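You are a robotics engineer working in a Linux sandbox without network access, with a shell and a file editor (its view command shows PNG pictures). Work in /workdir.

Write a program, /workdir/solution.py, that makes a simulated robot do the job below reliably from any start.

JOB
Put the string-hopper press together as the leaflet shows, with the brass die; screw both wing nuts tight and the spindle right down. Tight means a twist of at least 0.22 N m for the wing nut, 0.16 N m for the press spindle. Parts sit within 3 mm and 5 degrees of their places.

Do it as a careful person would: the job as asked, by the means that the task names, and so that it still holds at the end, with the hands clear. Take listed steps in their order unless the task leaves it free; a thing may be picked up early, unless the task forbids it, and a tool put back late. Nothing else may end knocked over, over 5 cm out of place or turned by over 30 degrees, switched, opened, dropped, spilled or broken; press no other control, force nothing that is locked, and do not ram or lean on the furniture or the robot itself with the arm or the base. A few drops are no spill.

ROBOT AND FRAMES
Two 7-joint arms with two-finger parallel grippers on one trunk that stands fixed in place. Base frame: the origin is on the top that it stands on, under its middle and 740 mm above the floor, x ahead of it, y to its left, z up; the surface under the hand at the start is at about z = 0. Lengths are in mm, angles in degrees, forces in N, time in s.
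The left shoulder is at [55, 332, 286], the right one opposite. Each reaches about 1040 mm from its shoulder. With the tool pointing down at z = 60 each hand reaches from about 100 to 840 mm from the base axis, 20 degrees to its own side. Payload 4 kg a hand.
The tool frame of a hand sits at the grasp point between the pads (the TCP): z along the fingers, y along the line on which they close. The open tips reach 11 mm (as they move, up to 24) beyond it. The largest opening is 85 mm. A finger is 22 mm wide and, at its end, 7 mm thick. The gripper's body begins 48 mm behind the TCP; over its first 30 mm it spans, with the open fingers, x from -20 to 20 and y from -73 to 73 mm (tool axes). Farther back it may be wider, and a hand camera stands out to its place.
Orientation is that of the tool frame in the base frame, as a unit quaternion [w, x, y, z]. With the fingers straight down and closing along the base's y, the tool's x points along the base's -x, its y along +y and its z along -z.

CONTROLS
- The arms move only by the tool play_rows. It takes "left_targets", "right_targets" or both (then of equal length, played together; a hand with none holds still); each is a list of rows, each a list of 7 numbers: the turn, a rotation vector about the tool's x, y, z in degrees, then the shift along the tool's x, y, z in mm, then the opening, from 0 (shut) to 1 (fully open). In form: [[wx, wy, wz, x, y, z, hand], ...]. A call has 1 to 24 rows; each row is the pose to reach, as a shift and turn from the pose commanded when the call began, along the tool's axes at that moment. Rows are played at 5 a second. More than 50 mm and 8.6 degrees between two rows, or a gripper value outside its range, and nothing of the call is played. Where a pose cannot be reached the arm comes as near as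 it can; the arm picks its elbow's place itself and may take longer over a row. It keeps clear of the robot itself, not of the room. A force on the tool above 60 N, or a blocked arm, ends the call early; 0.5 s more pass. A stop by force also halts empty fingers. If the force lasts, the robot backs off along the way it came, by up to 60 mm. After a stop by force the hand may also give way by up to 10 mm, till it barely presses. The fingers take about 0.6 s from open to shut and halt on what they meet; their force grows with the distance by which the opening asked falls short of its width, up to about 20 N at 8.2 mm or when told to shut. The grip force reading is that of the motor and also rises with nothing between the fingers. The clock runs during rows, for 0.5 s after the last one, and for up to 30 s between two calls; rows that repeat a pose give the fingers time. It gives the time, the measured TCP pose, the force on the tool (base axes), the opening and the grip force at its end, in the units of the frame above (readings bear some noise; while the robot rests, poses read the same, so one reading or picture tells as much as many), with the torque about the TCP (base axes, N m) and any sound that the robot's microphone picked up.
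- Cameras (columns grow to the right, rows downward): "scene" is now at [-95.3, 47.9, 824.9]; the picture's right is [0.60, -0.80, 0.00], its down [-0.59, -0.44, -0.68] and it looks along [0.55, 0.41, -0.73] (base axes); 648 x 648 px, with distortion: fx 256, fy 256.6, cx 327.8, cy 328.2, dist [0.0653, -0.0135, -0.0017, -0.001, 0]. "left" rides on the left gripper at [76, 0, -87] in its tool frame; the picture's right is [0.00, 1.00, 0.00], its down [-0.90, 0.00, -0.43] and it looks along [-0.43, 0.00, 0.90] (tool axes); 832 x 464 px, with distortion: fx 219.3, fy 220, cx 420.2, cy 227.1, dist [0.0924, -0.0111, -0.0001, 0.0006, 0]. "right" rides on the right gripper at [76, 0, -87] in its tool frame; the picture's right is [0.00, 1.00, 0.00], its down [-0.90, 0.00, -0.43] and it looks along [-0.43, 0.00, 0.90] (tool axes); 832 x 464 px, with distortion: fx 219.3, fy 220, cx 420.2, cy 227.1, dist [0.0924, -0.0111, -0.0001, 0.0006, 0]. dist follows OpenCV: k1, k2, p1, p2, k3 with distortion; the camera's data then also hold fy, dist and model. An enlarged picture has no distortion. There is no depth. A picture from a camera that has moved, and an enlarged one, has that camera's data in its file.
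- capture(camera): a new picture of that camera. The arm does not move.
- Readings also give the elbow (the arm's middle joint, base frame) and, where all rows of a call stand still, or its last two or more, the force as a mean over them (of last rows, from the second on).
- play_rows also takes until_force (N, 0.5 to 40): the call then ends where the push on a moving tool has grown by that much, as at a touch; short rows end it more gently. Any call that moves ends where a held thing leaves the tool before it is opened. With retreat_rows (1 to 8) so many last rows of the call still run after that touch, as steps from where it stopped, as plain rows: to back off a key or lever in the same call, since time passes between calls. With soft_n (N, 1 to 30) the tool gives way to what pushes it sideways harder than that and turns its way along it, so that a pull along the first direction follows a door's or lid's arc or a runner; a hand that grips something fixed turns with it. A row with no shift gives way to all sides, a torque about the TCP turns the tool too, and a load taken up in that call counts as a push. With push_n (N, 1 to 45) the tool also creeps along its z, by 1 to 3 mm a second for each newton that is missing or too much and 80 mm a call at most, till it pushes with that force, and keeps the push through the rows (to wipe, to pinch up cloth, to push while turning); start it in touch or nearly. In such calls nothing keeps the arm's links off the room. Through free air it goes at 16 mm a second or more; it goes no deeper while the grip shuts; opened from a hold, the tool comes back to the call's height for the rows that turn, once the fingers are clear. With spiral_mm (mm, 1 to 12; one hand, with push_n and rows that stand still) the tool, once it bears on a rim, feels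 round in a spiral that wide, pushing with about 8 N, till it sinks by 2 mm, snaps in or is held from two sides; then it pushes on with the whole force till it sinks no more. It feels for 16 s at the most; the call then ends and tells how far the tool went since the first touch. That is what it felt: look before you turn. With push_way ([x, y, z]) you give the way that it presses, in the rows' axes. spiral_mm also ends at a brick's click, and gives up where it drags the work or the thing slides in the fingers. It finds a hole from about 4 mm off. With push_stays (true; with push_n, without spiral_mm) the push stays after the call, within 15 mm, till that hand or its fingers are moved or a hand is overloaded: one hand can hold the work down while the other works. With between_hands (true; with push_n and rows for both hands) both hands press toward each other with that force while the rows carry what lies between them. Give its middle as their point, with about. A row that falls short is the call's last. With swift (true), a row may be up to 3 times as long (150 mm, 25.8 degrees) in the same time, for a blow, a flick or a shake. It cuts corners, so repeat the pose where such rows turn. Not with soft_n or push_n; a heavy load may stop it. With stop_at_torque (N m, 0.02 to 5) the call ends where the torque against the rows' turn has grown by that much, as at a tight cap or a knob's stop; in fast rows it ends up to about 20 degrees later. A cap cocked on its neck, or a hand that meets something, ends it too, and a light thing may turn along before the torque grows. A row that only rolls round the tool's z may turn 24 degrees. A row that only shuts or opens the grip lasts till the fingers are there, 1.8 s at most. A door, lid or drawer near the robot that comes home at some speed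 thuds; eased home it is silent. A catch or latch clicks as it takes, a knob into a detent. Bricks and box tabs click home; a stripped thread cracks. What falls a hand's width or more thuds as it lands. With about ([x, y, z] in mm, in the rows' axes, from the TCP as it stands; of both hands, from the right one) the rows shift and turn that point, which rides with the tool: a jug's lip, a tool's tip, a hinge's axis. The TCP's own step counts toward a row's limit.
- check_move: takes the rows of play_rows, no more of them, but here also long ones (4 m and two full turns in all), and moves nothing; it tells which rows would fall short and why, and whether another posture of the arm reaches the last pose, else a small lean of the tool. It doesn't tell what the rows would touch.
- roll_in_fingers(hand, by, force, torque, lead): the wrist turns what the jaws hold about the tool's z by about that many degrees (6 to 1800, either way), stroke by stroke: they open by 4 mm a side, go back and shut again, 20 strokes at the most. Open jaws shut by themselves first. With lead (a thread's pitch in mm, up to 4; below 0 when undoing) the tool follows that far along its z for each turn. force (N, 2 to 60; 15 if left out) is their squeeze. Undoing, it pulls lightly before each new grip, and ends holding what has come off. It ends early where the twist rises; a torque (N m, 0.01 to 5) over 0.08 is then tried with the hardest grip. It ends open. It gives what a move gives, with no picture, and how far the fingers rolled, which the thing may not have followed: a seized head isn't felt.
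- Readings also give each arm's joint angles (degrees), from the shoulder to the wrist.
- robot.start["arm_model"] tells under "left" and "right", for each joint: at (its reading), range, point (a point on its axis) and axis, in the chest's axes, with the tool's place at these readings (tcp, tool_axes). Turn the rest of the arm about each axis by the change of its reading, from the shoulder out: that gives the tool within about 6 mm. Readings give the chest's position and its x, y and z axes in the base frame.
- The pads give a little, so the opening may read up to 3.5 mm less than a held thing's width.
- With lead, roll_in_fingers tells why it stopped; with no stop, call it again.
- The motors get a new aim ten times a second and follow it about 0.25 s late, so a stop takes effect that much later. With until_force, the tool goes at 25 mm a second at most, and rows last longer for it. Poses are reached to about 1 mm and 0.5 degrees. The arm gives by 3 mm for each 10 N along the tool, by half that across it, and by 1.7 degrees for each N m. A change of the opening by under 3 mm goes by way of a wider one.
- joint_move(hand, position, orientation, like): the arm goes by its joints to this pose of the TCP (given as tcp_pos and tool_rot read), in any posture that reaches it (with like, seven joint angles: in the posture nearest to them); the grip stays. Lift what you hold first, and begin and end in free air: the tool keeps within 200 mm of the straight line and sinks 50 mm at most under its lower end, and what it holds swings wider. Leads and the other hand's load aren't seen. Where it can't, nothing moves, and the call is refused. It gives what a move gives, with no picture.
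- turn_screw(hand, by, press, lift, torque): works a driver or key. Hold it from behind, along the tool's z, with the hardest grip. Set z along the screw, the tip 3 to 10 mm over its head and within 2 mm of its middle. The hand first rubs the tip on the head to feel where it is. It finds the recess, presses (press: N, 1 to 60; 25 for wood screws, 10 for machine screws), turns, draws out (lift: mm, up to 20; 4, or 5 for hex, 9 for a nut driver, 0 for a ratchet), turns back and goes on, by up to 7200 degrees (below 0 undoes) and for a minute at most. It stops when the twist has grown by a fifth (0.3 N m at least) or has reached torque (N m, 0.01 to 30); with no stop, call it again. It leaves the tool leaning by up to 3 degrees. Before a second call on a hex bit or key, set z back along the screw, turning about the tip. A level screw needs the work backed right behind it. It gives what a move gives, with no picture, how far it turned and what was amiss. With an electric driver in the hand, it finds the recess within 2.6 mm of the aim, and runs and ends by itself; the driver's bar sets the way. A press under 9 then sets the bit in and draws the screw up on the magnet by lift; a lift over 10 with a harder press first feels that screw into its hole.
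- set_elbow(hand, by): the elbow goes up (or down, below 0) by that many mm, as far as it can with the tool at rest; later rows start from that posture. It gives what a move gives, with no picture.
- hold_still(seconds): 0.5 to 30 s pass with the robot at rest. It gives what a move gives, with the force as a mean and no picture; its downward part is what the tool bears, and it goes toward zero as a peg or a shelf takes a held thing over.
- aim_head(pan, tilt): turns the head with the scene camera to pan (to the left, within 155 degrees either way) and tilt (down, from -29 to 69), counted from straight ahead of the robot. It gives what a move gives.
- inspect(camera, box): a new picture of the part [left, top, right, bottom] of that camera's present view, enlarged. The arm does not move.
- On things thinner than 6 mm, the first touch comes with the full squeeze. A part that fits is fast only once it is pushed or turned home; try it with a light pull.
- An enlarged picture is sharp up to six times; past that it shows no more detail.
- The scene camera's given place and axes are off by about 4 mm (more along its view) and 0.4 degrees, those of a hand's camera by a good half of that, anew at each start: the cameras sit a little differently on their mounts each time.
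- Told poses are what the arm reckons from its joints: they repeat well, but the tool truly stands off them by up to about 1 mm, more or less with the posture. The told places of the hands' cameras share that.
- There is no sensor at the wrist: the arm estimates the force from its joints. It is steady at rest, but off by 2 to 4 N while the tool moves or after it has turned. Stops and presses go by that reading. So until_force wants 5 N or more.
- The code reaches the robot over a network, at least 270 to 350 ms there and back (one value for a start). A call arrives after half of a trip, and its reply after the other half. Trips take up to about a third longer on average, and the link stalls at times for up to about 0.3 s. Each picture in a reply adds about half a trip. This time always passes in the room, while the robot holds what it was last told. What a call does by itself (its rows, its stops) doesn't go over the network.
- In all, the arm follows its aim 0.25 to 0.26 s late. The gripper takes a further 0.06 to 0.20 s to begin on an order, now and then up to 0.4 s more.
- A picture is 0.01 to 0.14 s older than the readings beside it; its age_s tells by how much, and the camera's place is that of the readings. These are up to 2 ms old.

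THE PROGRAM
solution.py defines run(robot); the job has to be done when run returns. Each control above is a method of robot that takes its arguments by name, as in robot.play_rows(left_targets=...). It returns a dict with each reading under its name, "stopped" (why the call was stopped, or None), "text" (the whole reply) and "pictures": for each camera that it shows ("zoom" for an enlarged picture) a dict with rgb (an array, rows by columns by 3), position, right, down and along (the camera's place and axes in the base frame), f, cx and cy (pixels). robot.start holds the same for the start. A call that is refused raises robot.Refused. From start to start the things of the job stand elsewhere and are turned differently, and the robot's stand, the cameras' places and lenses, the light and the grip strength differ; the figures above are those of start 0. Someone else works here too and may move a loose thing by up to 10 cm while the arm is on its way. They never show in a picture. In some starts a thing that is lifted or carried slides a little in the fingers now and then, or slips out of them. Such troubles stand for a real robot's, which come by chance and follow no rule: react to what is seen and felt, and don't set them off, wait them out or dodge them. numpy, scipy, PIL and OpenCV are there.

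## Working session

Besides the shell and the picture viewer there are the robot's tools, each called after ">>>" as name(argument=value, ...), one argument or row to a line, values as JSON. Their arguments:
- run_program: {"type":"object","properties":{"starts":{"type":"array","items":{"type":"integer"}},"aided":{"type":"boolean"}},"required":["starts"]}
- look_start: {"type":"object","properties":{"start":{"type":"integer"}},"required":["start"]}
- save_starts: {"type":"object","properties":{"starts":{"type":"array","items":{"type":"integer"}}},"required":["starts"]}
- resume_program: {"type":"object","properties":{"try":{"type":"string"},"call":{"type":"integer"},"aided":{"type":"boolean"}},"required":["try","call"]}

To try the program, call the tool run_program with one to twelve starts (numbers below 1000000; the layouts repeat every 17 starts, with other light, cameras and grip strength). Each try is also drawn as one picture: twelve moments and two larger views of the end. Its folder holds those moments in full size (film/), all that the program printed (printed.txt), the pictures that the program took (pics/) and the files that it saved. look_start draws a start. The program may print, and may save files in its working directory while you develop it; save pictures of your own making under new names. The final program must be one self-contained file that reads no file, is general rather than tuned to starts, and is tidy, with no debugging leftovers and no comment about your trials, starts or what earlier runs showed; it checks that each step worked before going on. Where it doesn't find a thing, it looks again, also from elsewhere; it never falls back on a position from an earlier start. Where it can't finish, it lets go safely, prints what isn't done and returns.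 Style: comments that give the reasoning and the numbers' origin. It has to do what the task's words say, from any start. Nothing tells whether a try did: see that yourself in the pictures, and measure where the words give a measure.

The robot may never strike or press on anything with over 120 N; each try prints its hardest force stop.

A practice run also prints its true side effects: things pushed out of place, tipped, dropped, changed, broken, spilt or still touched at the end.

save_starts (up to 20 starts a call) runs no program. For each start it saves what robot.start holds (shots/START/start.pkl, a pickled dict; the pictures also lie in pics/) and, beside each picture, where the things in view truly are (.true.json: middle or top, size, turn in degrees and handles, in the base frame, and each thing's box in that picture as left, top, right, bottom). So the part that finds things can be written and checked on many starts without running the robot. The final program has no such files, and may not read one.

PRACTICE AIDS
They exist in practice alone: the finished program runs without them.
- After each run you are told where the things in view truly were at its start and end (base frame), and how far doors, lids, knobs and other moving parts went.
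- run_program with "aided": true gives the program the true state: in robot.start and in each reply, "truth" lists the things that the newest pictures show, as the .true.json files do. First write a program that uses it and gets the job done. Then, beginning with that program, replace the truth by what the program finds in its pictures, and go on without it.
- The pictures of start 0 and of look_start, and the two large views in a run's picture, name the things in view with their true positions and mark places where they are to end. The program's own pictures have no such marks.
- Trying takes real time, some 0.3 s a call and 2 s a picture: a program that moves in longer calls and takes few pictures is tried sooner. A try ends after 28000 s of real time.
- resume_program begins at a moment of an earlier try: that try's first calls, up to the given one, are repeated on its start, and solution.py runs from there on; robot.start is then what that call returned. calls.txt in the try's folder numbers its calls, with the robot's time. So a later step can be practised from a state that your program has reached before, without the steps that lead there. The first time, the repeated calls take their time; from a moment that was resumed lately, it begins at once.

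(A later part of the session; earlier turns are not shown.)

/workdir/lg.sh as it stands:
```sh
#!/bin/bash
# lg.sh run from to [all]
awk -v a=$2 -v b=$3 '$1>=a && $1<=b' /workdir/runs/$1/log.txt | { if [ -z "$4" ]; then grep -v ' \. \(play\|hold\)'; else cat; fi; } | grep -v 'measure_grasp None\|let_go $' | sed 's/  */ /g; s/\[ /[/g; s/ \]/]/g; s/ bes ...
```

```bash
cd /workdir; cat src/k_job.py | sed -n 1,520p
```

```text
# ---------------------------------------------------------------------------------------------
# The job.
# ---------------------------------------------------------------------------------------------

SAFE_HEIGHT = 360.0  # of the TCP: as high as the hands start, and well above the leaflets
PARK_HEIGHT = 420.0
TOUCH = 6.0  # N; the force reading is off by up to 4
# N m. The torque reading drifts by up to 0.3 as the wrist turns, so less can't be felt, and that
# much comes on top of the 0.22 that the job asks. From about 1 on, the whole press would turn.
SNUG, TIGHT = 0.4, 0.6
SEEN_TOO_HIGH = 4.5  # pictures tell a height within 3 mm; a part caught on a rim is 6 or more up


class Job:
    def __init__(self, robot, things):
        self.robot, self.things, self.stand = robot, things, things[0]
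        self.arms = [Arm(robot, "left"), Arm(robot, "right")]
        self.cameras = {arm: HandCamera(arm) for arm in self.arms}
        self.stand.pose = self.spot_stand()
        self.arms.sort(key=lambda arm: length(arm.shoulder - place_of(self.stand.pose)))
        self.room = Room(things, [arm.shoulder for arm in self.arms])
        self.planner = Planner(self.arms, self.room)
        self.arm = self.arms[0]  # one arm works at a time, if it can the one nearer to the stand
        self.held = self.grasp = self.picked_at = None

    @property
    def camera(self):
        return self.cameras[self.arm]

    def park(self, arm):
        """The far arm is out of the way straight ahead; the near one turns to its outer side."""
        aside = 80 * np.sign(arm.shoulder[1]) if arm is self.arms[0] else 0
        arm.cross_over(arm.over(arm.shoulder + apply(turn(z=aside), X), PARK_HEIGHT))
        arm.parked = True

    def change_to(self, arm):
        """Parks the working arm and brings this one over the press."""
        if arm is not self.arm:
            self.fly(self.arm.over(place_of(self.arm.pose), SAFE_HEIGHT))
            self.park(self.arm)
            self.arm, arm.parked = arm, False
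            for pose in self.viewpoints(self.stand, 150, SAFE_HEIGHT, 180):
                arm.cross_over(pose)
                self.camera.measure_mount()
                if self.camera.measured:
                    break

    # Looking.

    def spot_stand(self):
        """Roughly where the stand is, by its colour. An arm may hide it, so all three cameras
        look, and if need be again with the head and both arms turned to other sides."""
        pictures, ahead = self.robot.start["pictures"], self.robot.start["head pan, tilt"][0]
        pose, score = None, 0.5  # reddish wood and the leaflet's drawings come up to that
        for pan in (None, *sorted((0, 45, -45, 90, -90), key=lambda pan: abs(pan - ahead))):
            if pan is not None:
                self.robot.aim_head(pan=pan, tilt=55)
                for arm in sorted(self.arms, key=lambda arm: -pan * arm.shoulder[1]):  # outer first
                    arm.cross_over(arm.over(arm.shoulder + 330 * turn(z=pan)[:3, 0], PARK_HEIGHT))
                pictures = {name: self.robot.capture(camera=name)["pictures"][name]
                            for name in ("scene", "left", "right")}
            views = [camera.view_of(pictures[arm.side]) for arm, camera in self.cameras.items()]
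            for view in (View(pictures["scene"], told_camera(pictures["scene"])), *views):
                poses, scores = guesses(STAND, np.eye(4), view, (0, 0), 1000)
                if len(scores) and scores[0] > score:
                    pose, score = poses[0], scores[0]
            if score > 0.65:  # in plain view it scores about 0.8
                break
        if pose is None:
            raise Lost("the stand is nowhere to be seen")
        return pose

    def viewpoints(self, thing, radius, height, first=45):
        """Four poses round the thing; the angle of the first counts from its far side."""
        middle = place_of(thing.pose)
        angles = heading(middle - self.arm.shoulder) + first + np.arange(0, 360, 90)
        return [self.arm.over(middle + apply(turn(z=a), radius * X), height) for a in angles]

    def survey(self):
        """Gets the other arm out of the way and looks at the table from all round the stand."""
        self.park(self.arms[1])
        for pose in self.viewpoints(self.stand, 230, SAFE_HEIGHT):
            self.arm.cross_over(pose)
            self.camera.measure_mount()
            views = []
            for aside in (shift(y=50), shift(-50), shift()):  # both ways, so that every edge shifts
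                self.arm.go([pose @ aside], leeway=60)
                self.arm.settle()
                views.append(self.camera.wide())
            self.room.cloud = np.vstack([self.room.cloud, edge_points(views[2], views[:2])])
            for thing in self.things:
                if not thing.found:
                    self.scan(thing, views[2])
        self.room.sift_cloud()
        if self.room.is_low_round(self.arm.shoulder):
            self.arm.flattest = FLAT_ARM

    def recognise(self, thing, point, expected=()):
        """Whether an enlarged picture shows the thing near the point, in one of the expected
        poses or at rest; if so, its pose is noted."""
        shape, others = self.room.shape_and_others(thing)
        view = self.camera.close_up(point, length(shape.points - coloured_middle(shape)).max() + 15)

        def at_rest(kind, rest):
            covers = [other for other in others if kind is shape or other[0] is not kind]
            return [fit for fit in sightings(kind, rest, view, point, covers)
                    if fit.seen > MOSTLY_SEEN]

        def is_its_twin(fit):
            return any(length(apply(fit.pose, shape.middle) - apply(pose, shape.middle)) <= 15
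                       for other, pose in others if other is shape)

        # Most credit goes to its having stayed, less to its place on the press or its usual rest,
        # and least to its having fallen over or leaning.
        fits = [fitted(shape, pose, view, [1.5, 1.5, 2, 1, 1, 5], others) for pose in expected]
        fits = [credited(fit, 1.3) for fit in fits if fit.seen > 0.2]
        if thing.found:
            stayed = fitted(shape, thing.pose, view, [1, 1, 0.7, 0.7, 0.7, 1.5], others)
            fits.append(credited(stayed, 1.8, 0.1))
        rival = max((fit.match - 0.1 for kind in LOOK_ALIKES.get(shape, ())
                     for fit in at_rest(kind, np.eye(4))), default=0)
        near_plate = length((point - place_of(self.stand.pose))[:2]) < 130
        levels = (0, PLATE_TOP) if near_plate and thing is not self.stand else (0,)
        for level, rest in itertools.product(levels, thing.rests):
            fits += [credited(fit, 1.35 if rest is thing.rests[0] else 1.15)
                     for fit in at_rest(shape, shift(z=level) @ rest) if fit.match > rival]
        fits = [fit for fit in fits if not is_its_twin(fit)]
        if not fits:
            return False
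        best = best_proven(fits)
        for _ in range(2):
            if abs(best.match - thing.least_match) < 0.15 or best.pose[2, 2] < -0.9:  # doubtful
                leaning = leaning_sightings(shape, best.pose, thing.rests[0], view, others)
                best = best_proven([best, *(credited(fit, 1.1) for fit in leaning)])
        least_proof = 4 * shape.radius * (thing.least_match - CHANCE_MATCH)  # of half its outline
        if best.match < thing.least_match or best.proof < least_proof:
            return False
        self.room.place(thing, best.pose)
        return True

    def scan(self, thing, view):
        """Whether one of the likeliest patches of colour in the view turns out to be the thing.
        One that has gone missing may have fallen over, and is sought harder."""
        shape, others = self.room.shape_and_others(thing)
        rests, patches = (thing.rests[:1], 3) if thing.pose is None else (thing.rests[:2], 5)
        poses, scores = map(np.concatenate, zip(*(
            guesses(shape, rest, view, place_of(self.stand.pose), 500, others) for rest in rests)))
        poses = poses[np.argsort(-scores)[:np.sum(scores > 0.3)]]
        points = (apply(poses[i], coloured_middle(shape))
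                  for i in distinct(shape, poses, shape.radius))
        points = (p for p in points if not self.room.screens(view.eye, p, min(shape.radius, 40)))
        return any(self.recognise(thing, point) for point in itertools.islice(points, patches))

    def look_at(self, thing):
        """Whether the thing is about where it is taken to be, or has sunk from there into place."""
        self.arm.settle()
        poses, seat = [thing.pose], self.stand.pose @ thing.seat
        if thing is not self.stand and length((place_of(thing.pose) - place_of(seat))[:2]) < 25:
            poses += [seat @ shift(z=height) @ turned for height in sorted({0, thing.loose})
                      for turned in HEADINGS[:12 if thing.pitch else 1]]
        thing.found = self.recognise(thing, apply(poses[-1], coloured_middle(thing.shape)), poses)
        return thing.found

    def search(self, thing, misses):
        """Looks for a thing from here, from round its last place, from round the stand, and then
        with the other hand's camera. Since a view may mislead, each miss starts from a new one."""
        known, arms = thing.pose is not None, sorted(self.arms, key=lambda arm: arm.parked)
        for arm in arms[:1] if self.held else arms:
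            self.change_to(arm)
            poses = [*self.viewpoints(self.stand, 280, 300, 0),
                     *self.viewpoints(self.stand, 200, SAFE_HEIGHT)]
            if known:
                poses[:0] = None, *self.viewpoints(thing, 130, 250 + thing.pose[2, 3] / 2, 180)
            first = max(misses - 1, 0) % len(poses)
            for pose in poses[first:] + poses[:first]:
                with suppress(NoWay):
                    if pose is not None:
                        self.fly(pose)
                        self.arm.grip(0 if self.held else FULLY_OPEN)
                    if (known and self.look_at(thing)) or self.scan(thing, self.camera.wide()):
                        return
        raise Lost(f"the {thing.name} is nowhere to be seen")

    def measure_stand(self, point, radius):
        """Puts the stand's pose right, most exactly at this point of it, by a look at so many mm
        round that point."""
        shape, others = self.room.shape_and_others(self.stand)
        if self.held:
            others.append((self.held.shape, self.arm.pose @ inverse(self.grasp.pose)))
        middle = apply(self.stand.pose, point)
        # It stands upright, but seems to lean by as much as the camera's told axes are off.
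        fit = refitted(shape, self.stand.pose, self.camera.close_up(middle, radius),
                       [0.8, 0.8, 0.5, 0.3, 0.3, 0.4], [4, 4, 0.5, 0.3, 0.3, 3],
                       others, shift(*middle))
        if fit.match < self.stand.least_match:
            self.stand.found = False
            raise Trouble("the stand is not where it was")
        upright = turn(z=heading(fit.pose[:, 0]))
        self.room.place(self.stand, shift(*apply(fit.pose, point)) @ upright @ shift(*-point))

    def measure_grasp(self):
        """Finds how the held part sits between the fingers, where it may have slid and swung."""
        shape, pose = self.held.shape, self.arm.pose @ inverse(self.grasp.pose)
        view = self.camera.close_up(apply(pose, shape.points), 5)
        pads = self.arm.pose @ shift(z=tips_ahead(self.grasp.width) - 7)
        fit = refitted(shape, pose, view, [0.4, 0.3, 0.4, 0.7, 1, 0.7], [3, 0.5, 3, 2, 10, 2],
                       frame=pads)
        if fit.match < self.held.least_match - 0.1 and fit.seen > 0.4:
            raise Trouble("it has shifted in the fingers")
        self.grasp = self.grasp._replace(pose=inverse(fit.pose) @ self.arm.pose)

    def height_on_press(self, part):
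        """How far above its seat the part is seen to stand; infinite if beside it or askew."""
        pose = inverse(self.stand.pose @ part.seat) @ part.pose
        slack = 15 if part.turned else 5  # mm and degrees; what is on its thread can only seem off
        aside, askew = length(apply(pose, part.shape.middle)[:2]), angle_between(pose[:3, 2], Z)
        return pose[2, 3] if max(aside, askew, -pose[2, 3]) < slack else np.inf

    # Handling.

    def fly(self, goal):
        """Takes the hand through the air to the goal."""
        self.arm.raise_elbow()
        for way in self.planner.ways(self.arm, goal, self.held, self.grasp):
            if self.arm.can_follow(way):
                return self.arm.travel(way, mm=30 if self.held else 40)
        raise NoWay("the arm finds no way there")

    def fly_before(self, pose, stop):
        """Flies to a stop before a planned pose, which is not planned again if there is no way."""
        try:
            self.fly(stop)
        except NoWay:
            self.arm.refused.append(pose)
            raise
        self.planner.tried.append(pose)

    def pick(self, part, grasp, pose):
        """Comes to the pose in two steps, each after a new look, and closes the fingers."""
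        self.fly_before(pose, pose @ shift(z=-HOVER))
        for back, how in ((NEAR, {"mm": 20}), (0, {"mm": 5, "until_force": 2 * TOUCH})):
            # The same grasp comes every 15 degrees round a round part, so one is within 7.5.
            same = self.look_at(part) and [new for new in part.pose @ part.symmetries @ grasp.pose
                                           if within(new, pose, 8, 7.6)]
            if not same:
                raise Trouble("it is not where it was")
            pose = same[0]
            self.arm.go([pose @ shift(z=-back - NEAR), pose @ shift(z=-back)],
                        opening=self.planner.opening(part, pose, grasp.width), **how)
        self.arm.grip(0)
        self.held, self.grasp = part, grasp._replace(pose=inverse(part.pose) @ self.arm.pose)
        part.found, self.picked_at = False, pose
        if grasp.cost == MAKESHIFT and self.arm.width > 3.5:  # a wing, the thinnest spot, has 3.9
            self.grasp = self.grasp._replace(width=self.arm.width)
        if not self.still_holding():
            self.let_go()
            raise Trouble("the fingers did not close on it")

    def still_holding(self):
        return abs(self.arm.width - self.grasp.width) < 3

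    def let_go(self):
        part, self.held = self.held, None
        part.pose = self.arm.pose @ inverse(self.grasp.pose)
        width = max(self.grasp.width, self.arm.width)
        self.arm.grip(self.planner.opening(part, self.arm.pose, width))
        self.arm.go([self.arm.pose @ shift(z=-NEAR)], mm=15)

    def lower(self, pose):
        """Goes down toward the pose until the held part touches."""
        stopped = self.arm.move([pose], mm=2.5, until_force=TOUCH)
        if not self.still_holding():
            raise Trouble(stopped or "it slipped out")

    def put(self, part):
        """Takes the held part to the press, or to the table if this grasp doesn't get it there."""
        move = self.planner.next_move(part, (self.arm, self.grasp))
        if move.to_press:
            self.insert(part, inverse(self.stand.pose) @ move.goal @ inverse(self.grasp.pose))
        else:
            self.set_down(move.goal)

    def set_down(self, pose):
        self.fly_before(pose, shift(z=20) @ pose)
        self.lower(shift(z=-6) @ pose)
        self.let_go()

    def insert(self, part, goal):
        """Leads the held part to the goal, a pose in the stand's frame."""
        end = goal[2, 3] - part.seat[2, 3]

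        def tool_at(height):
            return self.stand.pose @ shift(z=height - end) @ goal @ self.grasp.pose

        def held_up():
            return self.arm.pose[2, 3] > tool_at(end + 3)[2, 3]

        # The part and its place are seen from the same pose, so that errors of the camera cancel.
        self.fly_before(tool_at(end), tool_at(part.entry + OVER_ENTRY))
        self.arm.settle()
        self.measure_grasp()
        self.measure_stand(apply(part.seat, part.entry * Z), part.shape.radius + 25)
        self.arm.go_exactly(tool_at(part.entry + 4))
        self.lower(tool_at(end if end > part.loose + 1 else end - 4))
        if held_up() and part.shape is not NUT:  # a nut hardly sinks onto its stud
            self.arm.feel_down()
        if held_up():
            raise Trouble("it met something on its way in")
        if part.shape is NUT:
            self.start_thread(part)
        self.let_go()

    # Screwing.

    def stroke(self, part, grasp, angle, torque=SNUG, degrees=8):
        """Turns the part in the fingers clockwise and follows its thread down. Returns how far,
        and whether the torque was reached."""
        start = self.arm.aim
        axis = place_of(start @ inverse(grasp.pose))
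        poses = [turned_about(axis, shift(z=-part.pitch * a / 360) @ turn(z=-a), start)
                 for a in np.linspace(0, angle, 2 + int(angle / degrees))[1:]]
        stopped = self.arm.move(poses, degrees=degrees, stop_at_torque=torque)
        if stopped and "torque" not in stopped:
            raise Trouble(stopped)
        return (heading(start[:, 0]) - heading(self.arm.pose[:, 0]) + 90) % 360 - 90, bool(stopped)

    def start_thread(self, nut):
        """Gives the held nut half a turn and tries with a light pull whether it has caught."""
        turned, _ = self.stroke(nut, self.grasp, 180)
        if not self.arm.move([shift(z=6) @ self.arm.aim], mm=1, until_force=TOUCH):
            raise Trouble("its thread did not catch")
        nut.turned = turned

    def screw_down(self, part):
        """Turns a part that stands on its thread, half a turn to each grip, until it is tight."""
        grasp, opening, clear = part.grasps[0], 54.0, shift(z=24)  # free of wings and of the handle

        def reckoned_height():
            return max(0, part.loose - part.pitch * part.turned / 360)

        def seen_height():
            self.arm.settle()
            self.measure_stand(apply(part.seat, part.entry * Z), 70)
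            return self.height_on_press(part) if self.look_at(part) else np.inf

        def tool_at(angle):
            start = self.planner.stroke_start(self.arm, part, reckoned_height())
            return start @ turn(z=-angle) @ grasp.pose

        at, snug = 180, False
        self.change_to(self.planner.screwing_arm(part))
        self.fly(shift(z=NEAR) @ tool_at(at))
        self.arm.grip(opening)
        if seen_height() > part.loose + SEEN_TOO_HIGH:
            raise Trouble("it does not stand on its thread")
        angle = heading(tool_at(0)[:, 0]) - heading(part.pose[:, 0])
        for _ in range(50):  # it takes about 13 full strokes
            back = 45 if snug else 12
            angle = (angle + back) % 180 - back  # the part is the same after half a turn
            self.arm.go([*(clear @ tool_at(a) for a in np.linspace(at, angle, 3)), tool_at(angle)],
                        mm=15, degrees=12)
            self.arm.grip(0)
            if self.arm.width < grasp.width - 3:
                raise Trouble("the fingers did not close on it")
            # The fresh grip after a stroke that ended snug tries, slowly, for the full torque.
            turned, stopped = (self.stroke(part, grasp, 50, TIGHT, 3) if snug
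                               else self.stroke(part, grasp, max(180 - angle, 30)))
            at = angle = angle + turned
            part.turned += turned
            self.arm.grip(opening)
            if snug and stopped:
                break
            snug = stopped
        else:
            raise Lost(f"the {part.name} does not get tight")
        self.arm.go([shift(z=NEAR) @ self.arm.pose], mm=15)
        part.pose = tool_at(angle) @ inverse(grasp.pose) @ shift(z=-reckoned_height())
        # It is down if it has had the turns that this takes, or else is seen to be.
        if reckoned_height() > 2 and seen_height() > 2.5:
            raise Trouble("it is stuck before it is down")

    # The whole.

    def mount(self, part):
        """Does what is next for the part as things stand, over and over, until it is in place."""
        misses, self.planner.tried = 0, []
        for _ in range(20):  # two rounds if all goes well, up to six more for each fall
            try:
                for thing in (self.stand, part):
                    if not thing.found and thing is not self.held:
                        self.search(thing, misses)
                if not self.held and self.height_on_press(part) < part.loose + SEEN_TOO_HIGH:
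                    if part.pitch:
                        self.screw_down(part)
                    part.mounted, part.seat = True, inverse(self.stand.pose) @ part.pose
                    return
                if not self.held:
                    move = self.planner.next_move(part)
                    if move.arm.parked:
                        self.change_to(move.arm)
                        continue
                    self.pick(part, move.grasp, move.start)
                    misses = 0
                if misses < 3:
                    self.put(part)
                else:
                    self.set_down(self.picked_at)
            except (Trouble, self.robot.Refused) as trouble:
                print(f"{part.name}: {trouble}; trying again")
                misses, part.found = misses + 1, False
                if not isinstance(trouble, NoWay):
                    self.recover()
        raise Lost(f"the {part.name} would not go into its place")

    def recover(self):
        """Takes note of a part that has fallen, and gets the hand off whatever it has met."""
        self.arm.settle()
        if self.held and not self.still_holding():
            x, y, _ = place_of(self.arm.pose)
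            self.held.pose, self.held = shift(x, y) @ self.held.rests[0], None
        if not self.held and self.arm.opening == 0:
            self.arm.grip(self.arm.width + FINGER_PLAY)
        away = shift(z=15) @ self.arm.pose if self.held else self.arm.pose @ shift(z=-30)
        with suppress(Trouble):
            self.arm.go([away], mm=10)

    def finish(self):
        """Leaves nothing in the hand, and the hand clear of everything."""
        if self.held:
            self.set_down(self.picked_at)
        self.fly(self.arm.over(place_of(self.arm.pose), SAFE_HEIGHT))


def run(robot):
    things, job = things_in_order(), None
    try:
        job = Job(robot, things)
        job.survey()
        for part in things[1:]:
            job.mount(part)
    except (Trouble, Lost, robot.Refused) as reason:
        print(f"Stopped: {reason}")
    try:
        if job:
            job.finish()
    except (Trouble, robot.Refused) as reason:
        print(f"The hand could not be taken clear: {reason}")
    undone = [part.name for part in things[1:] if not part.mounted]
    print("Not done: " + ", ".join(undone) if undone else "The press is put together and tight.")
```

```bash
cd /workdir; cat src/h_things.py src/j_plan.py
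```

```text
# ---------------------------------------------------------------------------------------------
# The things of the job: how each can lie, how it can be held and where it goes.
# ---------------------------------------------------------------------------------------------

Grasp = namedtuple("Grasp", "pose width cost")  # the tool's pose in the frame of the part
FINGER_PLAY = 14.0  # how much wider than a part the fingers are as they come and go
HEADINGS = np.array([turn(z=angle) for angle in range(0, 360, 15)])
LOOK_ALIKES = {DIE: [BARREL], BARREL: [DIE]}  # from above, both are brass rings
MAKESHIFT = 8.0  # the cost of a grasp in which a part may turn any way as the fingers close


def crossings(points, boxes, direction, margins=0.0):
    """Where the line through each point enters and leaves each box grown by the margin."""
    direction = np.where(np.abs(direction) < 1e-6, 1e-6, direction)
    middle = (boxes.mean(1) - points[:, None]) / direction
    half = (np.ptp(boxes, axis=1) / 2 + np.reshape(margins, (-1, 1, 1))) / np.abs(direction)
    return (middle - half).max(2), (middle + half).min(2)


def grasps_from(shape, frame, width, cost=0.0):
    """Grasps that close along the frame's y and reach down its z as far as its origin, with the
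    tool leaning by any angle at which the hand stays off the shape; the straight one first."""
    for lean in sorted(range(-90, 91, 15), key=abs):
        # The frame's z crosses the pads 7 mm behind their tips, toward their lower corner.
        pose = (turn(y=lean) @ turn(x=180)
                @ shift(-np.clip(lean / 6, -5, 5), 0, 7 - tips_ahead(width)))
        pose = frame @ shift(z=-apply(pose, corners_of(hand_boxes(width)[0]))[:, 2].min()) @ pose
        points = apply(inverse(pose), shape.points)
        enter, leave = crossings(points, hand_boxes(width + 1), Z)
        if not np.any((enter < leave) & (leave > -1) & (enter < 20)):
            yield Grasp(pose, width, cost)
            if not np.allclose(frame[:2, 2:], 0):  # else the part's symmetry gives this one
                yield Grasp(pose @ turn(z=180), width, cost)


def resting(shape, orientation):
    """The pose in which the shape, turned like this, touches the table under the origin."""
    x, y, _ = apply(orientation, shape.middle)
    return shift(-x, -y, -shape.foot(orientation)) @ orientation


def pinch_of_lying(shape, orientation, point, cost):
    """The pinch, for grasps_from, that reaches down to the table at a point of the lying shape."""
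    rest = resting(shape, orientation)
    points, x = apply(rest, shape.points), apply(rest, point)[0]
    across = points[np.abs(points[:, 0] - x) < 11, 1]
    return inverse(rest) @ shift(x, (across.min() + across.max()) / 2), np.ptp(across), cost


def makeshift_grasps(part):
    """Grasps from all sides of a part as it lies, good only for getting it out of a corner."""
    shape = part.shape
    ends = spread_out(shape.points, int(shape.radius / 16))[:3].reshape(-1, 3)
    points = [shape.middle, *(0.6 * ends + 0.4 * shape.middle)]
    pinches = [pinch_of_lying(shape, turned @ part.pose, point, MAKESHIFT)
               for point in points for turned in HEADINGS]
    widest = max(44, min(width for _, width, _ in pinches) + 8)  # a nut may be held any way round
    return [grasp for pinch in pinches if pinch[1] < widest for grasp in grasps_from(shape, *pinch)]


class Thing:
    """rests: the ways it can lie, the usual one first; it may be set down in the first `steady`
    of them. pinches: frames and widths for grasps_from. seat: its place in the stand's frame.
    Counted up from there, entry is the height at which it meets the press, guided that from which
    on it may be let go, and loose that at which it stays until it is screwed on by its pitch.
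    least_match: from which match of its edges on a sighting is believed."""

    def __init__(self, shape, rests, pinches=(), seat=np.eye(4), entry=0.0, guided=0.0, loose=0.0,
                 pitch=0.0, steady=None, least_match=0.55):
        self.shape, self.name, self.least_match = shape, shape.name, least_match
        self.rests = [resting(shape, orientation) for orientation in rests]
        self.steady_rests = self.rests[:steady]
        self.grasps = [grasp for pinch in pinches for grasp in grasps_from(shape, *pinch)]
        self.symmetries = np.array([turn(z=angle) for angle in range(0, 360, shape.period or 15)])
        self.seat, self.pitch = seat, pitch
        self.entry, self.guided, self.loose = entry, guided, loose
        self.pose = None  # where it is taken to be
        self.found = False  # whether a picture has confirmed that
        self.turned = 0.0  # how far it has been screwed on
        self.mounted = False


def things_in_order():
    """The stand, then the parts in the order of the leaflet."""
    upright, sideways, upside_down = np.eye(4), turn(y=90), turn(y=180)
    # A fallen nut lies on its body, mostly with one wing down, or leans or stands on both wings.
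    fallen_nut = [*(turn(x=90) @ turn(z=roll) for roll in (22, 0, -22)), turn(x=121), upside_down]
    # Rests, seats and heights follow from the shapes; a pitch is how far one turn takes it down.
    # The first pinch of each part ends just above what the part goes into; those off its middle
    # or on a slim spot cost extra. Steel on the grey table shows fainter edges than the rest.
    return [
        Thing(STAND, [upright], least_match=0.42),
        Thing(DIE, [upright, sideways, upside_down],
              [(shift(z=7), 58), (shift(z=14) @ upside_down, 58)], shift(z=66), entry=6),
        Thing(BARREL, [upright, sideways],
              [(shift(z=28), 51), (shift(z=28) @ upside_down, 51)], shift(z=69), entry=13),
        Thing(PISTON, [upright, turn(y=100), upside_down],
              [(shift(z=58), 24), (shift(z=24), 24), (shift(z=15) @ upside_down, 44)],
              shift(z=69), entry=56, steady=2),
        Thing(BRIDGE, [upright, sideways, turn(x=90), upside_down],
              [(shift(z=2), 26), (shift(z=14) @ upside_down, 26),
               (shift(16, 0, 2), 26, 3), (shift(z=17.5) @ turn(z=90), 25, 5),
               *((shift(26, 0, 8) @ turn(x=side) @ shift(z=-8), 16, 3) for side in (90, -90))],
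              BRIDGE_SEAT, entry=25),
        *(Thing(NUT, [upright, *fallen_nut],
                [*((shift(z=1.5) @ turn(z=askew), 19, abs(askew) / 24) for askew in (0, 24, -24)),
                 (shift(z=12) @ turn(z=90), 41.5, 3),
                 *(pinch_of_lying(NUT, turn(z=90) @ way, 19 * Z, 4) for way in fallen_nut)],
                side @ shift(STUD, 0, 185), entry=9, guided=7.5, loose=7.5, pitch=1.25)
          for side in BOTH_SIDES),
        Thing(SPINDLE, [turn(x=lean) for lean in (95.6, 75, 60, 45, 30, 0)],
              [(shift(z=75), 18), (shift(z=14) @ turn(z=90), 13.4),
               *((shift(end, 0, 81) @ turn(x=90) @ shift(z=-7), 18, 3) for end in (21, -21))],
              shift(z=143), entry=48, guided=36, loose=11, pitch=1.75, steady=1, least_match=0.42)]


# ---------------------------------------------------------------------------------------------
# Planning: which arm, which grasp, which way through the air.
# ---------------------------------------------------------------------------------------------

HOVER, NEAR = 100.0, 45.0  # how far back from a grasp the hand stops to look
OVER_ENTRY = 25.0  # and how far above the press it holds a part to look
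REGRASP = 5.0  # the cost of setting a part down to take it anew
CLOSE_SHAVE = 10.0  # that of a grasp with no air round the hand and half of the fingers' play
BLOCKED_VIEW = 8.0  # that of a pose on the press from which a nut would hide the part's place
SAME_AGAIN = 1.0  # that of each earlier try at a pose: what went wrong once may do so again

Move = namedtuple("Move", "arm grasp start goal to_press")  # start and goal: poses of the tool


def effort(arm, poses):
    """About 1 for a tool that leans by 30 degrees; infinite for a pose out of reach."""
    lean = np.degrees(np.arccos(np.clip(-poses[..., 2, 2], -1, 1)))
    one_finger_lower = np.abs(poses[..., 2, 1])
    return (np.maximum(arm.strain(poses), arm.strain(poses @ shift(z=-HOVER))) + arm.parked
            + np.where(lean < 95, lean / 40 + (lean / 60) ** 2, np.inf) + 4 * one_finger_lower)


def crampedness(pose, width, obstacles):
    """0 for a grasp with room to spare; infinite if the hand can't get there or away."""
    pose = shift(z=1.5) @ pose  # the pads may end that near above what the part stands on

    def blocked(play, margin):
        fingers, rest = np.split(hand_room(width + play), [4])
        beside = max(margin, 0)  # the fingers get their margin at their sides only
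        return any(
            lift_needed(shift(z=up) @ pose @ shift(z=-back), boxes, obstacles, air, back < HOVER)
            for back in (0, 15, 30, 50, 75, HOVER)
            for boxes, up, air in ((fingers, 2 * beside, beside), (rest, 0, margin)))

    if blocked(0, 0) or blocked(FINGER_PLAY, 0):
        return np.inf if blocked(FINGER_PLAY / 2, -2) else CLOSE_SHAVE
    return next((cost for margin, cost in ((8, 0), (5, 0.6), (2, 1.2))
                 if not blocked(FINGER_PLAY, margin)), 2)


def easiest_chain(costs):
    """The cheapest way from the first station to the last, as pairs of hold and station, and its
    cost. costs: for each hold, those of taking or leaving the part at each station."""
    from_hold = costs[:, -1]
    for _ in range(4):  # a nut on its head is set down three times, and once more if cornered
        from_station = REGRASP + (costs + from_hold[:, None]).min(0)
        from_station[[0, -1]] = np.inf, 0
        from_hold = (costs + from_station).min(1)
    chain, station = [], 0
    while not chain or 0 < from_station[station] < np.inf:
        hold = (costs[:, station] + from_hold).argmin()
        chain += [(hold, station), (hold, station := (costs[hold] + from_station).argmin())]
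    return chain, (costs[:, 0] + from_hold).min()


class Planner:
    def __init__(self, arms, room):
        self.arms, self.room, self.stand = arms, room, room.things[0]
        self.tried = []  # the poses to which the tool has been sent for the present part

    def stroke_start(self, arm, part, height):
        """A screw's pose from which half a turn keeps the wrist in the middle of its range."""
        axis = place_of(self.stand.pose @ part.seat)
        return shift(*axis + height * Z) @ turn(z=heading(axis - arm.shoulder) + 90)

    def screwing_arm(self, part):
        return min(self.arms, key=lambda arm: effort(
            arm, self.stroke_start(arm, part, 0) @ part.grasps[0].pose) + arm.parked)

    def obstacles(self, part):
        return np.vstack([self.room.obstacles(part), self.room.columns])

    def opening(self, part, pose, width):
        """How wide the fingers may be as they come to a grasp or leave it."""
        tight = crampedness(pose, width, self.obstacles(part)) >= CLOSE_SHAVE
        return width + (FINGER_PLAY / 2 if tight else FINGER_PLAY)

    def view_is_blocked(self, part, grasp, pose):
        """Whether a nut is within 15 mm of the line of sight as the part hovers over the pose."""
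        entry = apply(self.stand.pose @ part.seat, part.entry * Z)
        eye = apply(pose @ grasp.pose, HAND_CAMERA) + (entry[2] + OVER_ENTRY - pose[2, 3]) * Z
        nuts = [inverse(other.pose) for other in self.room.things
                if other.mounted and other.shape is NUT]
        return any(NUT.hides(apply(into, [entry]), apply(into, eye), 15)[0] for into in nuts)

    def stations(self, part, obstacles):
        """Where the part is, where it could be set down, and its place on the press; each with
        all the poses that come to the same."""
        spots = [spot for arm in self.arms for spot in self.room.free_spots(part, arm.shoulder)]
        ways = [pose @ BOTH_SIDES for rest in part.steady_rests for pose in HEADINGS @ rest]
        if not part.shape.period:
            ways[:len(HEADINGS)] = [part.rests[0] @ part.symmetries]
        taken, outline = KDTree(obstacles[:, :2]), spread_out(part.shape.points, 60)
        on_table = [spot @ way for spot in spots for way in ways
                    if taken.query(apply(spot @ way[0], outline)[:, :2])[0].min() > 10]
        turns = HEADINGS if part.pitch else part.symmetries
        on_press = [self.stand.pose @ part.seat @ shift(z=height) @ turns
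                    for height in sorted({part.loose, part.guided})]
        return [part.pose @ part.symmetries, *on_table, np.vstack(on_press)]

    def next_move(self, part, held=None, more_grasps=()):
        """The first of the moves that take the part onto the press most easily. There are several
        if it has to be set down and taken anew. held: the arm and the grasp that have it now."""
        holds = [held] if held else []
        holds += itertools.product(self.arms, [*part.grasps, *more_grasps])
        obstacles = self.obstacles(part)
        stations = self.stations(part, obstacles)
        poses, ends = np.vstack(stations), np.cumsum([0, *map(len, stations)])
        costs = np.array([self.rough_costs(part, *hold, poses, ends[-2]) for hold in holds])
        tested = np.zeros(costs.shape, int)
        if held:
            costs[:, :ends[1]], costs[0, 0], tested[0, 0] = np.inf, 0, 2
        # The slow tests, for room and then by asking the robot, are made only on the best so far.
        while True:
            chain, total = easiest_chain(np.minimum.reduceat(costs, ends[:-1], axis=1))
            if total == np.inf and not held and not more_grasps:
                return self.next_move(part, more_grasps=makeshift_grasps(part))
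            if total == np.inf:
                raise NoWay("the hands find no way to move it")
            links = [(hold, ends[k] + costs[hold, ends[k]:ends[k + 1]].argmin())
                     for hold, k in chain]
            link = min(links[-1:] + links, key=tested.__getitem__)
            arm, grasp = holds[link[0]]
            tool = poses[link[1]] @ grasp.pose
            if tested[link] == 2:
                arm, grasp = holds[links[0][0]]
                return Move(arm, grasp, *(poses[i] @ grasp.pose for _, i in links[:2]),
                            links[1][1] >= ends[-2])
            if tested[link] == 0:
                costs[link] += crampedness(tool, grasp.width, obstacles)
                costs[link] += SAME_AGAIN * sum(within(old, tool, 15, 20) for old in self.tried)
                if link[1] >= ends[-2] and self.view_is_blocked(part, grasp, poses[link[1]]):
                    costs[link] += BLOCKED_VIEW
            elif arm.refuses(tool):
                costs[link] = np.inf
            tested[link] += 1

    @staticmethod
    def rough_costs(part, arm, grasp, poses, first_on_press):
        """The cost of holding the part like this in each pose, with only the table in the way."""
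        tools = poses @ grasp.pose
        lowest = (tools[:, 2, :3] @ np.vstack(corners_of(hand_room(grasp.width))).T).min(1)
        costs = np.where(lowest + tools[:, 2, 3] < -3, np.inf, effort(arm, tools) + grasp.cost / 2)
        on_press = slice(first_on_press, None)
        if grasp.cost == MAKESHIFT:  # it is set down as nearly as can be the way that it lay
            level = poses[:, 2, :3] @ part.pose[2, :3]
            nearest = level[len(part.symmetries):first_on_press].max(initial=0)
            costs[level < nearest - 0.01] = np.inf
            costs[1:len(part.symmetries)] = costs[on_press] = np.inf
        elif part.shape is NUT:
            # A nut gets half a turn before it is let go, so the tool has to be on its axis and
            # the wrist wound back.
            wound_back = np.abs(arm.postures(tools[on_press])[:, 5] + 90) < 8
            on_axis = any(within(way, grasp.pose, 5, 12) for way in HEADINGS @ part.grasps[0].pose)
            costs[on_press] += np.where(wound_back & on_axis, 0, np.inf)
        else:
            # A part let go early has to slide in by itself; a finger under it would tip it.
            early = poses[on_press, 2, 3] > poses[first_on_press, 2, 3] + 1
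            costs[on_press] += np.where(early, 1.5 if abs(grasp.pose[2, 1]) < 0.5 else np.inf, 0)
        return costs

    def ways(self, arm, goal, held, grasp):
        """Lists of poses that lead up, across and down to the goal, the lowest and straightest
        first. What is held is carried low, in case it slips."""
        obstacles, bodies = self.room.obstacles(held), [(np.eye(4), hand_room(arm.width))]
        if held:
            bodies.append((inverse(grasp.pose), held.shape.box))

        def lift(pose, margin, floor=0):
            return max(max(lift_needed(pose @ frame, boxes, obstacles, margin),
                           floor - apply(pose @ frame, corners_of(boxes))[..., 2].min())
                       for frame, boxes in bodies)

        # Lower than the press's ring, the hand may have to back out from under something first.
        backs = [shift(z=4) @ arm.pose @ shift(z=-back) for back in np.linspace(0, HOVER, 6)]
        free = (pose for pose in backs if lift(pose, -2) <= 0)
        start = next(free, arm.pose) if arm.pose[2, 3] < 90 else arm.pose
        straight = arm.between(start, goal)
        detours = [shift(*150 * way[:3, 0]) @ straight[len(straight) // 2] for way in HEADINGS[::4]]
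        for floor, via in itertools.product((35 if held else 100, 160, 280), (None, *detours)):
            legs = [straight] if via is None else [arm.between(start, via), arm.between(via, goal)]
            poses = np.vstack(legs)
            out = poses[:, :2, 3] - arm.shoulder[:2]
            # This far from its column, the hand may turn freely even with the bridge in it.
            poses[:, :2, 3] += unit(out) * np.maximum(180 - length(out), 0)[:, None]
            poses[:, 2, 3] = min(start[2, 3], goal[2, 3])
            lifts = np.array([lift(pose, 18, floor) for pose in poses])  # over half a step of air
            rising, falling = np.maximum.accumulate(lifts), np.maximum.accumulate(lifts[::-1])[::-1]
            # Each height is reached a step early and kept a step longer, so that no corner is cut.
            poses[:, 2, 3] += np.minimum([*rising[1:], rising[-1]], [falling[0], *falling[:-1]])
            yield [start, *poses, goal]
```

```bash
cd /workdir; ./lg.sh 036_start114 100 420 | cut -c1-200 | head -120
```

```text
 104 172.8 measure_grasp -> moved [-0.3 0.5 0.2] [-0.2 0.1 0.1] [403.6 511.3 97.3] h-75.6 l0.1 m0.75 s0.85 p268 n2 | true [404. 511. 106.] y59.0 t0 err [-0.4 0.3 -0.7]
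 105 172.8 measure_stand -> [402. 511.1 -0.6] h133.4 l0.3 m0.65 s0.38 p355 n2 | true [402. 511. 97.] y-47.0 t0 err [0.5 0.3 -0.6]
 111 183.8 search brass die
 111 183.8 change_to left
 113 185.1 recognise -> brass die True [403.4 511. 66.] h-76.6 l0.1 m0.75 s0.91 p284 n20 | true [403. 511. 74.] y59.0 t0 err [0.4 -0. -0.]
 113 185.1 mount barrel checkpoint 113
 115 185.1 next_move -> left w51 c0.0 [470.9 630.3 49.1] h45.1 l179.8 => [402.4 511.2 118.1] h-1.6 l180.0 True
 115 185.1 pick barrel w51 [470.9 630.3 49.1] h45.1 l179.8
 120 194.2 recognise -> barrel True [470.7 630.4 -0.5] h0.1 l0.3 m0.74 s1.00 p299 n8 | true [471. 631. 28.] y167.0 t0 err [-0.2 -0.5 -0.5]
 123 198.7 recognise -> barrel True [470.8 630.5 -0.3] h0.1 l0.3 m0.74 s1.00 p294 n8 | true [471. 631. 28.] y167.0 t0 err [-0.1 -0.4 -0.3]
 125 204.5 put barrel checkpoint 125
 125 204.5 put barrel
 126 204.5 next_move -> left w51 c0.0 [471.5 630.7 49.7] h45.3 l179.8 => [402.8 510.8 118.5] h-1.4 l179.8 True
 126 204.5 insert barrel
 131 211.2 measure_grasp -> moved [0.3 -0.2 -0.2] [0.2 -0.2 0.] [403.1 511. 105.9] h-46.4 l0.5 m0.59 s0.59 p123 n2 | true [403. 511. 134.] y120.0 t1 err [-0.1 -0.2 -0.1]
 132 211.2 measure_stand -> [402.2 510.9 -0.7] h133.4 l0.3 m0.65 s0.46 p444 n2 | true [402. 511. 97.] y-47.0 t0 err [0.7 0.1 -0.7]
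 136 219.9 search barrel
 136 219.9 change_to left
 138 221.3 recognise -> barrel True [403.3 511. 68.9] h133.4 l0.6 m0.71 s0.92 p251 n14 | true [403. 512. 97.] y120.0 t0 err [0.2 -0.7 -0.1]
 138 221.3 mount piston checkpoint 138
 140 221.3 next_move -> left w24 c0.0 [559.8 693.4 82.9] h0.0 l179.9 => [402.6 511.1 151.2] h-1.6 l180.0 True
 140 221.3 pick piston w24 [559.8 693.4 82.9] h0.0 l179.9
 145 230.2 recognise -> piston True [559.6 693.2 -0.3] h0.0 l0.1 m0.68 s1.00 p262 n10 | true [560. 694. 36.] y-98.0 t0 err [-0.5 -0.7 -0.3]
 148 234.2 recognise -> piston True [559.5 693.2 -0.9] h0.0 l0.2 m0.67 s1.00 p240 n11 | true [560. 694. 36.] y-98.0 t0 err [-0.5 -0.8 -0.7]
 150 239.7 put piston checkpoint 150
 150 239.7 put piston
 151 239.7 next_move -> left w24 c0.0 [559.2 693.7 83.2] h0.1 l179.6 => [402.6 511.5 152.4] h-1.5 l179.8 True
 151 239.7 insert piston
 154 245.1 PRINT piston: stopped in row 6 (left hand): the held thing left the tool; the commanded pose is now the measured one; trying again
 154 245.1 recover 
 157 249.1 search piston
 157 249.1 change_to left
 159 250.4 recognise -> piston False [499.4 619. 41.3] h60.5 l102.4 m0.21 s1.00 p-19 n12 | true [503. 639. 18.] y43.0 t100 err [-17.4 -52.4 15.6]
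 161 250.4 recognise -> piston False [492.1 604.8 22.] h-105.5 l99.6 m0.52 s1.00 p118 n21 | true [503. 639. 18.] y43.0 t100 err [-0.6 -0.3 -2.1]
 162 250.4 recognise -> piston False [310.9 366.9 22.6] h-142.7 l90.0 m0.31 s0.98 p23 n9 | true [503. 639. 18.] y43.0 t100 err [-168.2 -299. 4.6]
 163 250.4 recognise -> piston False [310.7 366.7 20.8] h-134.5 l90.0 m0.30 s0.98 p22 n9 | true [503. 639. 18.] y43.0 t100 err [-168.5 -299.3 2.8]
 164 250.4 recognise -> piston False [311.3 367.4 17.6] h-125.9 l89.9 m0.27 s0.98 p7 n7 | true [503. 639. 18.] y43.0 t100 err [-167.9 -298.7 -0.3]
 165 250.4 recognise -> piston False [211.8 41.3 0.2] h-0.0 l0.0 m0.12 s1.00 p-68 n9 | true [503. 639. 18.] y43.0 t100 err [-291.2 -597.7 18.2]
 170 264.2 recognise -> piston False [490.9 612.7 72.2] h180.0 l179.9 m0.24 s0.79 p-3 n23 | true [503. 639. 18.] y43.0 t100 err [-12.1 -26.2 18.2]
 172 264.2 recognise -> piston False [367.7 320.1 27.2] h-31.2 l104.6 m0.23 s1.00 p-10 n9 | true [503. 639. 18.] y43.0 t100 err [-164.2 -299.5 0.1]
 173 264.2 recognise -> piston True [493. 605.5 21.] h-105.4 l100.1 m0.57 s0.68 p97 n21 | true [503. 639. 18.] y43.0 t100 err [0.4 0.5 -4.2]
 177 264.2 next_move -> left w24 c0.0 [505.5 646.9 29.5] h73.0 l154.9 => [508.8 659.1 41.1] h-30.0 l105.0 False
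 177 264.2 pick piston w24 [505.5 646.9 29.5] h73.0 l154.9
 182 278.0 recognise -> piston True [492.1 603.8 23.] h-105.6 l100.4 m0.65 s1.00 p216 n11 | true [503. 639. 18.] y43.0 t100 err [-0.5 -1.2 -1.6]
 185 282.1 recognise -> piston True [492.2 604.1 23.6] h-105.7 l101.2 m0.69 s1.00 p237 n11 | true [503. 639. 18.] y43.0 t100 err [-0.5 -1.2 -1.4]
 187 287.4 put piston checkpoint 187
 187 287.4 put piston
 190 287.4 next_move -> left w24 c0.0 [504.1 645.9 31.] h72.7 l154.1 => [509.4 659.6 41.2] h-30.5 l104.7 False
 192 292.3 PRINT piston: stopped in row 7 (left hand): the held thing left the tool; the commanded pose is now the measured one; trying again
 192 292.3 recover 
 195 296.7 search piston
 195 296.7 change_to left
 197 298.1 recognise -> piston False [501.6 581. 22.5] h-29.9 l99.6 m0.18 s1.00 p-30 n6 | true [491. 577. 23.] y73.0 t111 err [-19.6 22.7 -6.5]
 199 298.1 recognise -> piston True [466.2 553.9 35.7] h-135.4 l110.7 m0.57 s0.90 p147 n30 | true [491. 577. 23.] y73.0 t111 err [-0.1 -0.1 0.1]
 203 298.1 next_move -> left w24 c0.0 [518. 602.3 28.1] h42.9 l159.3 => [425.4 715.7 69.] h-15.0 l90.0 False
 203 298.1 pick piston w24 [518. 602.3 28.1] h42.9 l159.3
 207 308.7 recognise -> piston True [466. 553.9 35.9] h-135.3 l111.1 m0.60 s0.61 p117 n32 | true [491. 577. 23.] y73.0 t111 err [-0.5 -0.3 -0.7]
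 210 313.8 recognise -> piston True [465.5 553.9 34.9] h-135.6 l110.4 m0.57 s1.00 p172 n32 | true [491. 577. 23.] y73.0 t111 err [-0.3 0.1 -0.1]
 212 320.3 put piston checkpoint 212
 212 320.3 put piston
 215 320.3 next_move -> left w24 c0.0 [517.2 601.4 27.7] h42.9 l159.5 => [425.4 715.5 68.3] h61.9 l90.1 False
 218 326.0 PRINT piston: stopped in row 1 (left hand): the held thing left the tool; the commanded pose is now the measured one; trying again
 218 326.0 recover 
 221 330.2 search piston
 221 330.2 change_to left
 223 331.5 recognise -> piston False [510.2 567.5 15.4] h-153.3 l85.2 m0.43 s1.00 p81 n18 | true [480. 554. 25.] y149.0 t84 err [-1.4 -3.4 -6.6]
 225 331.5 recognise -> piston False [510.6 568. 16.4] h-152.9 l85.0 m0.48 s1.00 p102 n18 | true [480. 554. 25.] y149.0 t84 err [-1.1 -2.8 -5.5]
 226 331.5 recognise -> piston False [0.2 711.5 -0.3] h0.0 l0.1 m0.23 s0.66 p-6 n9 | true [480. 554. 25.] y149.0 t84 err [-479.8 157.5 10.7]
 227 331.5 recognise -> piston False [353. 341.3 24.3] h74.9 l100.3 m0.23 s0.63 p-6 n9 | true [480. 554. 25.] y149.0 t84 err [-138.3 -246.3 -7.1]
 228 331.5 recognise -> piston False [373.6 368.1 73.9] h179.6 l171.3 m0.22 s0.59 p-9 n21 | true [480. 554. 25.] y149.0 t84 err [-102.4 -182.2 13.3]
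 229 331.5 recognise -> piston False [197. 83.7 21.1] h78.2 l93.9 m0.18 s0.79 p-23 n9 | true [480. 554. 25.] y149.0 t84 err [-296.1 -503.8 -6.3]
 235 348.5 recognise -> piston False [510.2 570.4 24.7] h-153.1 l81.1 m0.45 s1.00 p97 n18 | true [480. 554. 25.] y149.0 t84 err [-1.3 0. 5.3]
 237 348.5 recognise -> piston False [513.5 571. 15.2] h-152.9 l83.5 m0.55 s0.97 p137 n18 | true [480. 554. 25.] y149.0 t84 err [1.7 0.5 -5.8]
 238 348.5 recognise -> piston False [311.4 365.3 16.2] h-53.5 l86.7 m0.24 s1.00 p-3 n9 | true [480. 554. 25.] y149.0 t84 err [-142.1 -213. -6.7]
 239 348.5 recognise -> piston False [389.8 226.9 20.1] h58.5 l95.8 m0.16 s0.92 p-38 n8 | true [480. 554. 25.] y149.0 t84 err [-106.3 -359.2 -8.5]
 240 348.5 recognise -> piston False [180.5 308.6 21.8] h-29.9 l99.4 m0.18 s1.00 p-32 n9 | true [480. 554. 25.] y149.0 t84 err [-328.6 -225. -9.1]
 241 348.5 recognise -> piston False [513.4 571. 15.6] h-152.6 l83.6 m0.59 s0.98 p159 n27 | true [480. 554. 25.] y149.0 t84 err [1.7 0.6 -5.4]
 247 366.0 recognise -> piston False [508.1 566. 26.1] h15.5 l104.7 m0.34 s0.92 p39 n17 | true [480. 554. 25.] y149.0 t84 err [-5. 1.2 -8.]
 249 366.0 recognise -> piston False [515.9 568.6 27.5] h-163.1 l87.4 m0.44 s1.00 p82 n18 | true [480. 554. 25.] y149.0 t84 err [3.4 -0.8 4.1]
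 250 366.0 recognise -> piston False [355.7 312. 19.1] h-51.4 l93.4 m0.15 s1.00 p-42 n9 | true [480. 554. 25.] y149.0 t84 err [-137.9 -208.7 -8.]
 251 366.0 recognise -> piston False [397.4 507.1 85.4] h-180.0 l179.9 m0.32 s0.21 p7 n23 | true [480. 554. 25.] y149.0 t84 err [-82.7 -46.8 24.4]
 252 366.0 recognise -> piston False [301.6 338.2 23.7] h30.0 l99.7 m0.16 s1.00 p-42 n9 | true [480. 554. 25.] y149.0 t84 err [-209.4 -233. -7.3]
 253 366.0 recognise -> piston False [343.3 496.6 0.2] h0.1 l0.2 m0.44 s0.23 p23 n18 | true [480. 554. 25.] y149.0 t84 err [-136.8 -57.3 11.2]
 259 381.4 recognise -> piston False [513.1 572.4 31.5] h33.2 l92.1 m0.36 s1.00 p51 n19 | true [480. 554. 25.] y149.0 t84 err [1.5 1.1 5.2]
 261 381.4 recognise -> piston False [513.8 572.3 33.4] h32.0 l93.0 m0.34 s1.00 p40 n18 | true [480. 554. 25.] y149.0 t84 err [2.1 1.4 6.5]
 262 381.4 recognise -> piston False [348.6 473.7 72.8] h-179.9 l179.4 m0.60 s0.13 p25 n18 | true [480. 554. 25.] y149.0 t84 err [-131.7 -80.5 11.8]
 263 381.4 recognise -> piston False [362. 481.9 85.5] h-179.8 l179.7 m0.49 s0.15 p20 n15 | true [480. 554. 25.] y149.0 t84 err [-118.1 -71.9 24.5]
 264 381.4 recognise -> piston False [305.1 430.5 26.] h-106.7 l105.5 m0.23 s0.34 p-3 n13 | true [480. 554. 25.] y149.0 t84 err [-161.1 -91.6 -8.6]
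 265 381.4 recognise -> piston False [347.2 464.8 71.4] h180.0 l179.9 m0.37 s0.24 p15 n18 | true [480. 554. 25.] y149.0 t84 err [-132.8 -89.2 10.4]
 271 397.9 recognise -> piston True [511.9 570.9 21.6] h-152.3 l82.5 m0.56 s1.00 p134 n30 | true [480. 554. 25.] y149.0 t84 err [0.1 0.8 1.3]
 275 397.9 next_move -> left w24 c0.0 [452.9 541.1 48.3] h-153.2 l172.5 => [425.4 715.7 69.] h-15.0 l90.0 False
 275 397.9 pick piston w24 [452.9 541.1 48.3] h-153.2 l172.5
 280 413.1 . set_ [459.9 581.8 149.1] F [1.2 -1.7 -1.7] T [0.52 -0.24 -0.47] w 85.1 q [-20 36 20 89 -12 64 -127]
 283 416.5 recognise -> piston True [511.6 570.8 19.4] h-152.2 l81.4 m0.62 s1.00 p196 n20 | true [480. 554. 25.] y149.0 t84 err [0.5 0.8 -1.4]
 286 421.2 recognise -> piston True [511.8 570.9 19.8] h-152.0 l82.1 m0.60 s0.90 p173 n32 | true [480. 554. 25.] y149.0 t84 err [0.6 0.8 -1.]
 288 427.7 put piston checkpoint 288
 288 427.7 put piston
 291 427.7 next_move -> left w24 c0.0 [453.2 540.8 47.2] h-152.7 l172.1 => [425.2 715.7 69.] h-45.2 l90.0 False
 298 443.9 . set_ [449.1 573.5 201.8] F [-0.4 1.4 1.4] T [-0.28 0.6 0.34] w 23.7 q [-75 50 -12 96 -54 81 61]
 300 447.6 . set_ [448.1 638.3 113.1] F [0.4 3.8 1.5] T [-0.27 0.74 -0.32] w 23.7 q [-81 67 -10 95 -66 80 118]
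 301 450.2 PRINT piston: stopped in row 7 (left hand): the held thing left the tool; the commanded pose is now the measured one; trying again
 301 450.2 recover 
 304 454.5 search piston
 304 454.5 change_to left
 306 455.8 recognise -> piston False [425.2 715.4 0.7] h-0.0 l0.1 m0.02 s0.25 p-35 n1 | true [417. 577. 27.] y-29.0 t90 err [8.3 138.4 9.7]
 308 455.8 recognise -> piston True [433.6 608.9 27.4] h-98.3 l89.2 m0.60 s0.70 p109 n27 | true [417. 577. 27.] y-29.0 t90 err [-1.1 0.6 0.9]
 314 455.8 next_move -> left w44 c0.0 [431.7 605.7 43.2] h60.4 l179.1 => [531.4 671.1 39.] h-0.0 l170.0 False
 314 455.8 pick piston w44 [431.7 605.7 43.2] h60.4 l179.1
 321 474.9 recognise -> piston True [434.6 608.7 27.2] h-83.4 l89.6 m0.53 s0.89 p115 n32 | true [417. 577. 27.] y-29.0 t90 err [-0.7 -0.8 -3.3]
 324 480.0 recognise -> piston True [434.5 608.5 27.] h-62.6 l89.8 m0.58 s1.00 p148 n31 | true [417. 577. 27.] y-29.0 t90 err [-0.2 0. -0.1]
 326 487.0 put piston checkpoint 326
 326 487.0 put piston
 331 487.0 next_move -> left w44 c0.0 [432.6 605.7 43.2] h61.2 l179.6 => [531.9 671.2 39.5] h0.4 l169.9 False
 338 502.9 search piston
 338 502.9 change_to left
 340 504.2 recognise -> piston True [538.4 670.7 22.1] h-0.6 l99.5 m0.65 s1.00 p181 n22 | true [503. 671. 18.] y-88.0 t100 err [-0.1 -0.5 -1.8]
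 344 504.2 next_move -> left w24 c0.0 [491. 670.4 27.2] h-179.5 l140.5 => [513.5 660.3 46.] h-45.0 l120.0 False
 344 504.2 pick piston w24 [491. 670.4 27.2] h-179.5 l140.5
 351 518.1 recognise -> piston True [539.9 671. 22.8] h-0.5 l99.8 m0.67 s1.00 p236 n11 | true [503. 671. 18.] y-88.0 t100 err [1.9 -0.2 -1.5]
 354 522.2 recognise -> piston True [540.1 671. 22.7] h-0.6 l99.8 m0.66 s1.00 p224 n10 | true [503. 671. 18.] y-88.0 t100 err [1.7 -0.2 -1.4]
```

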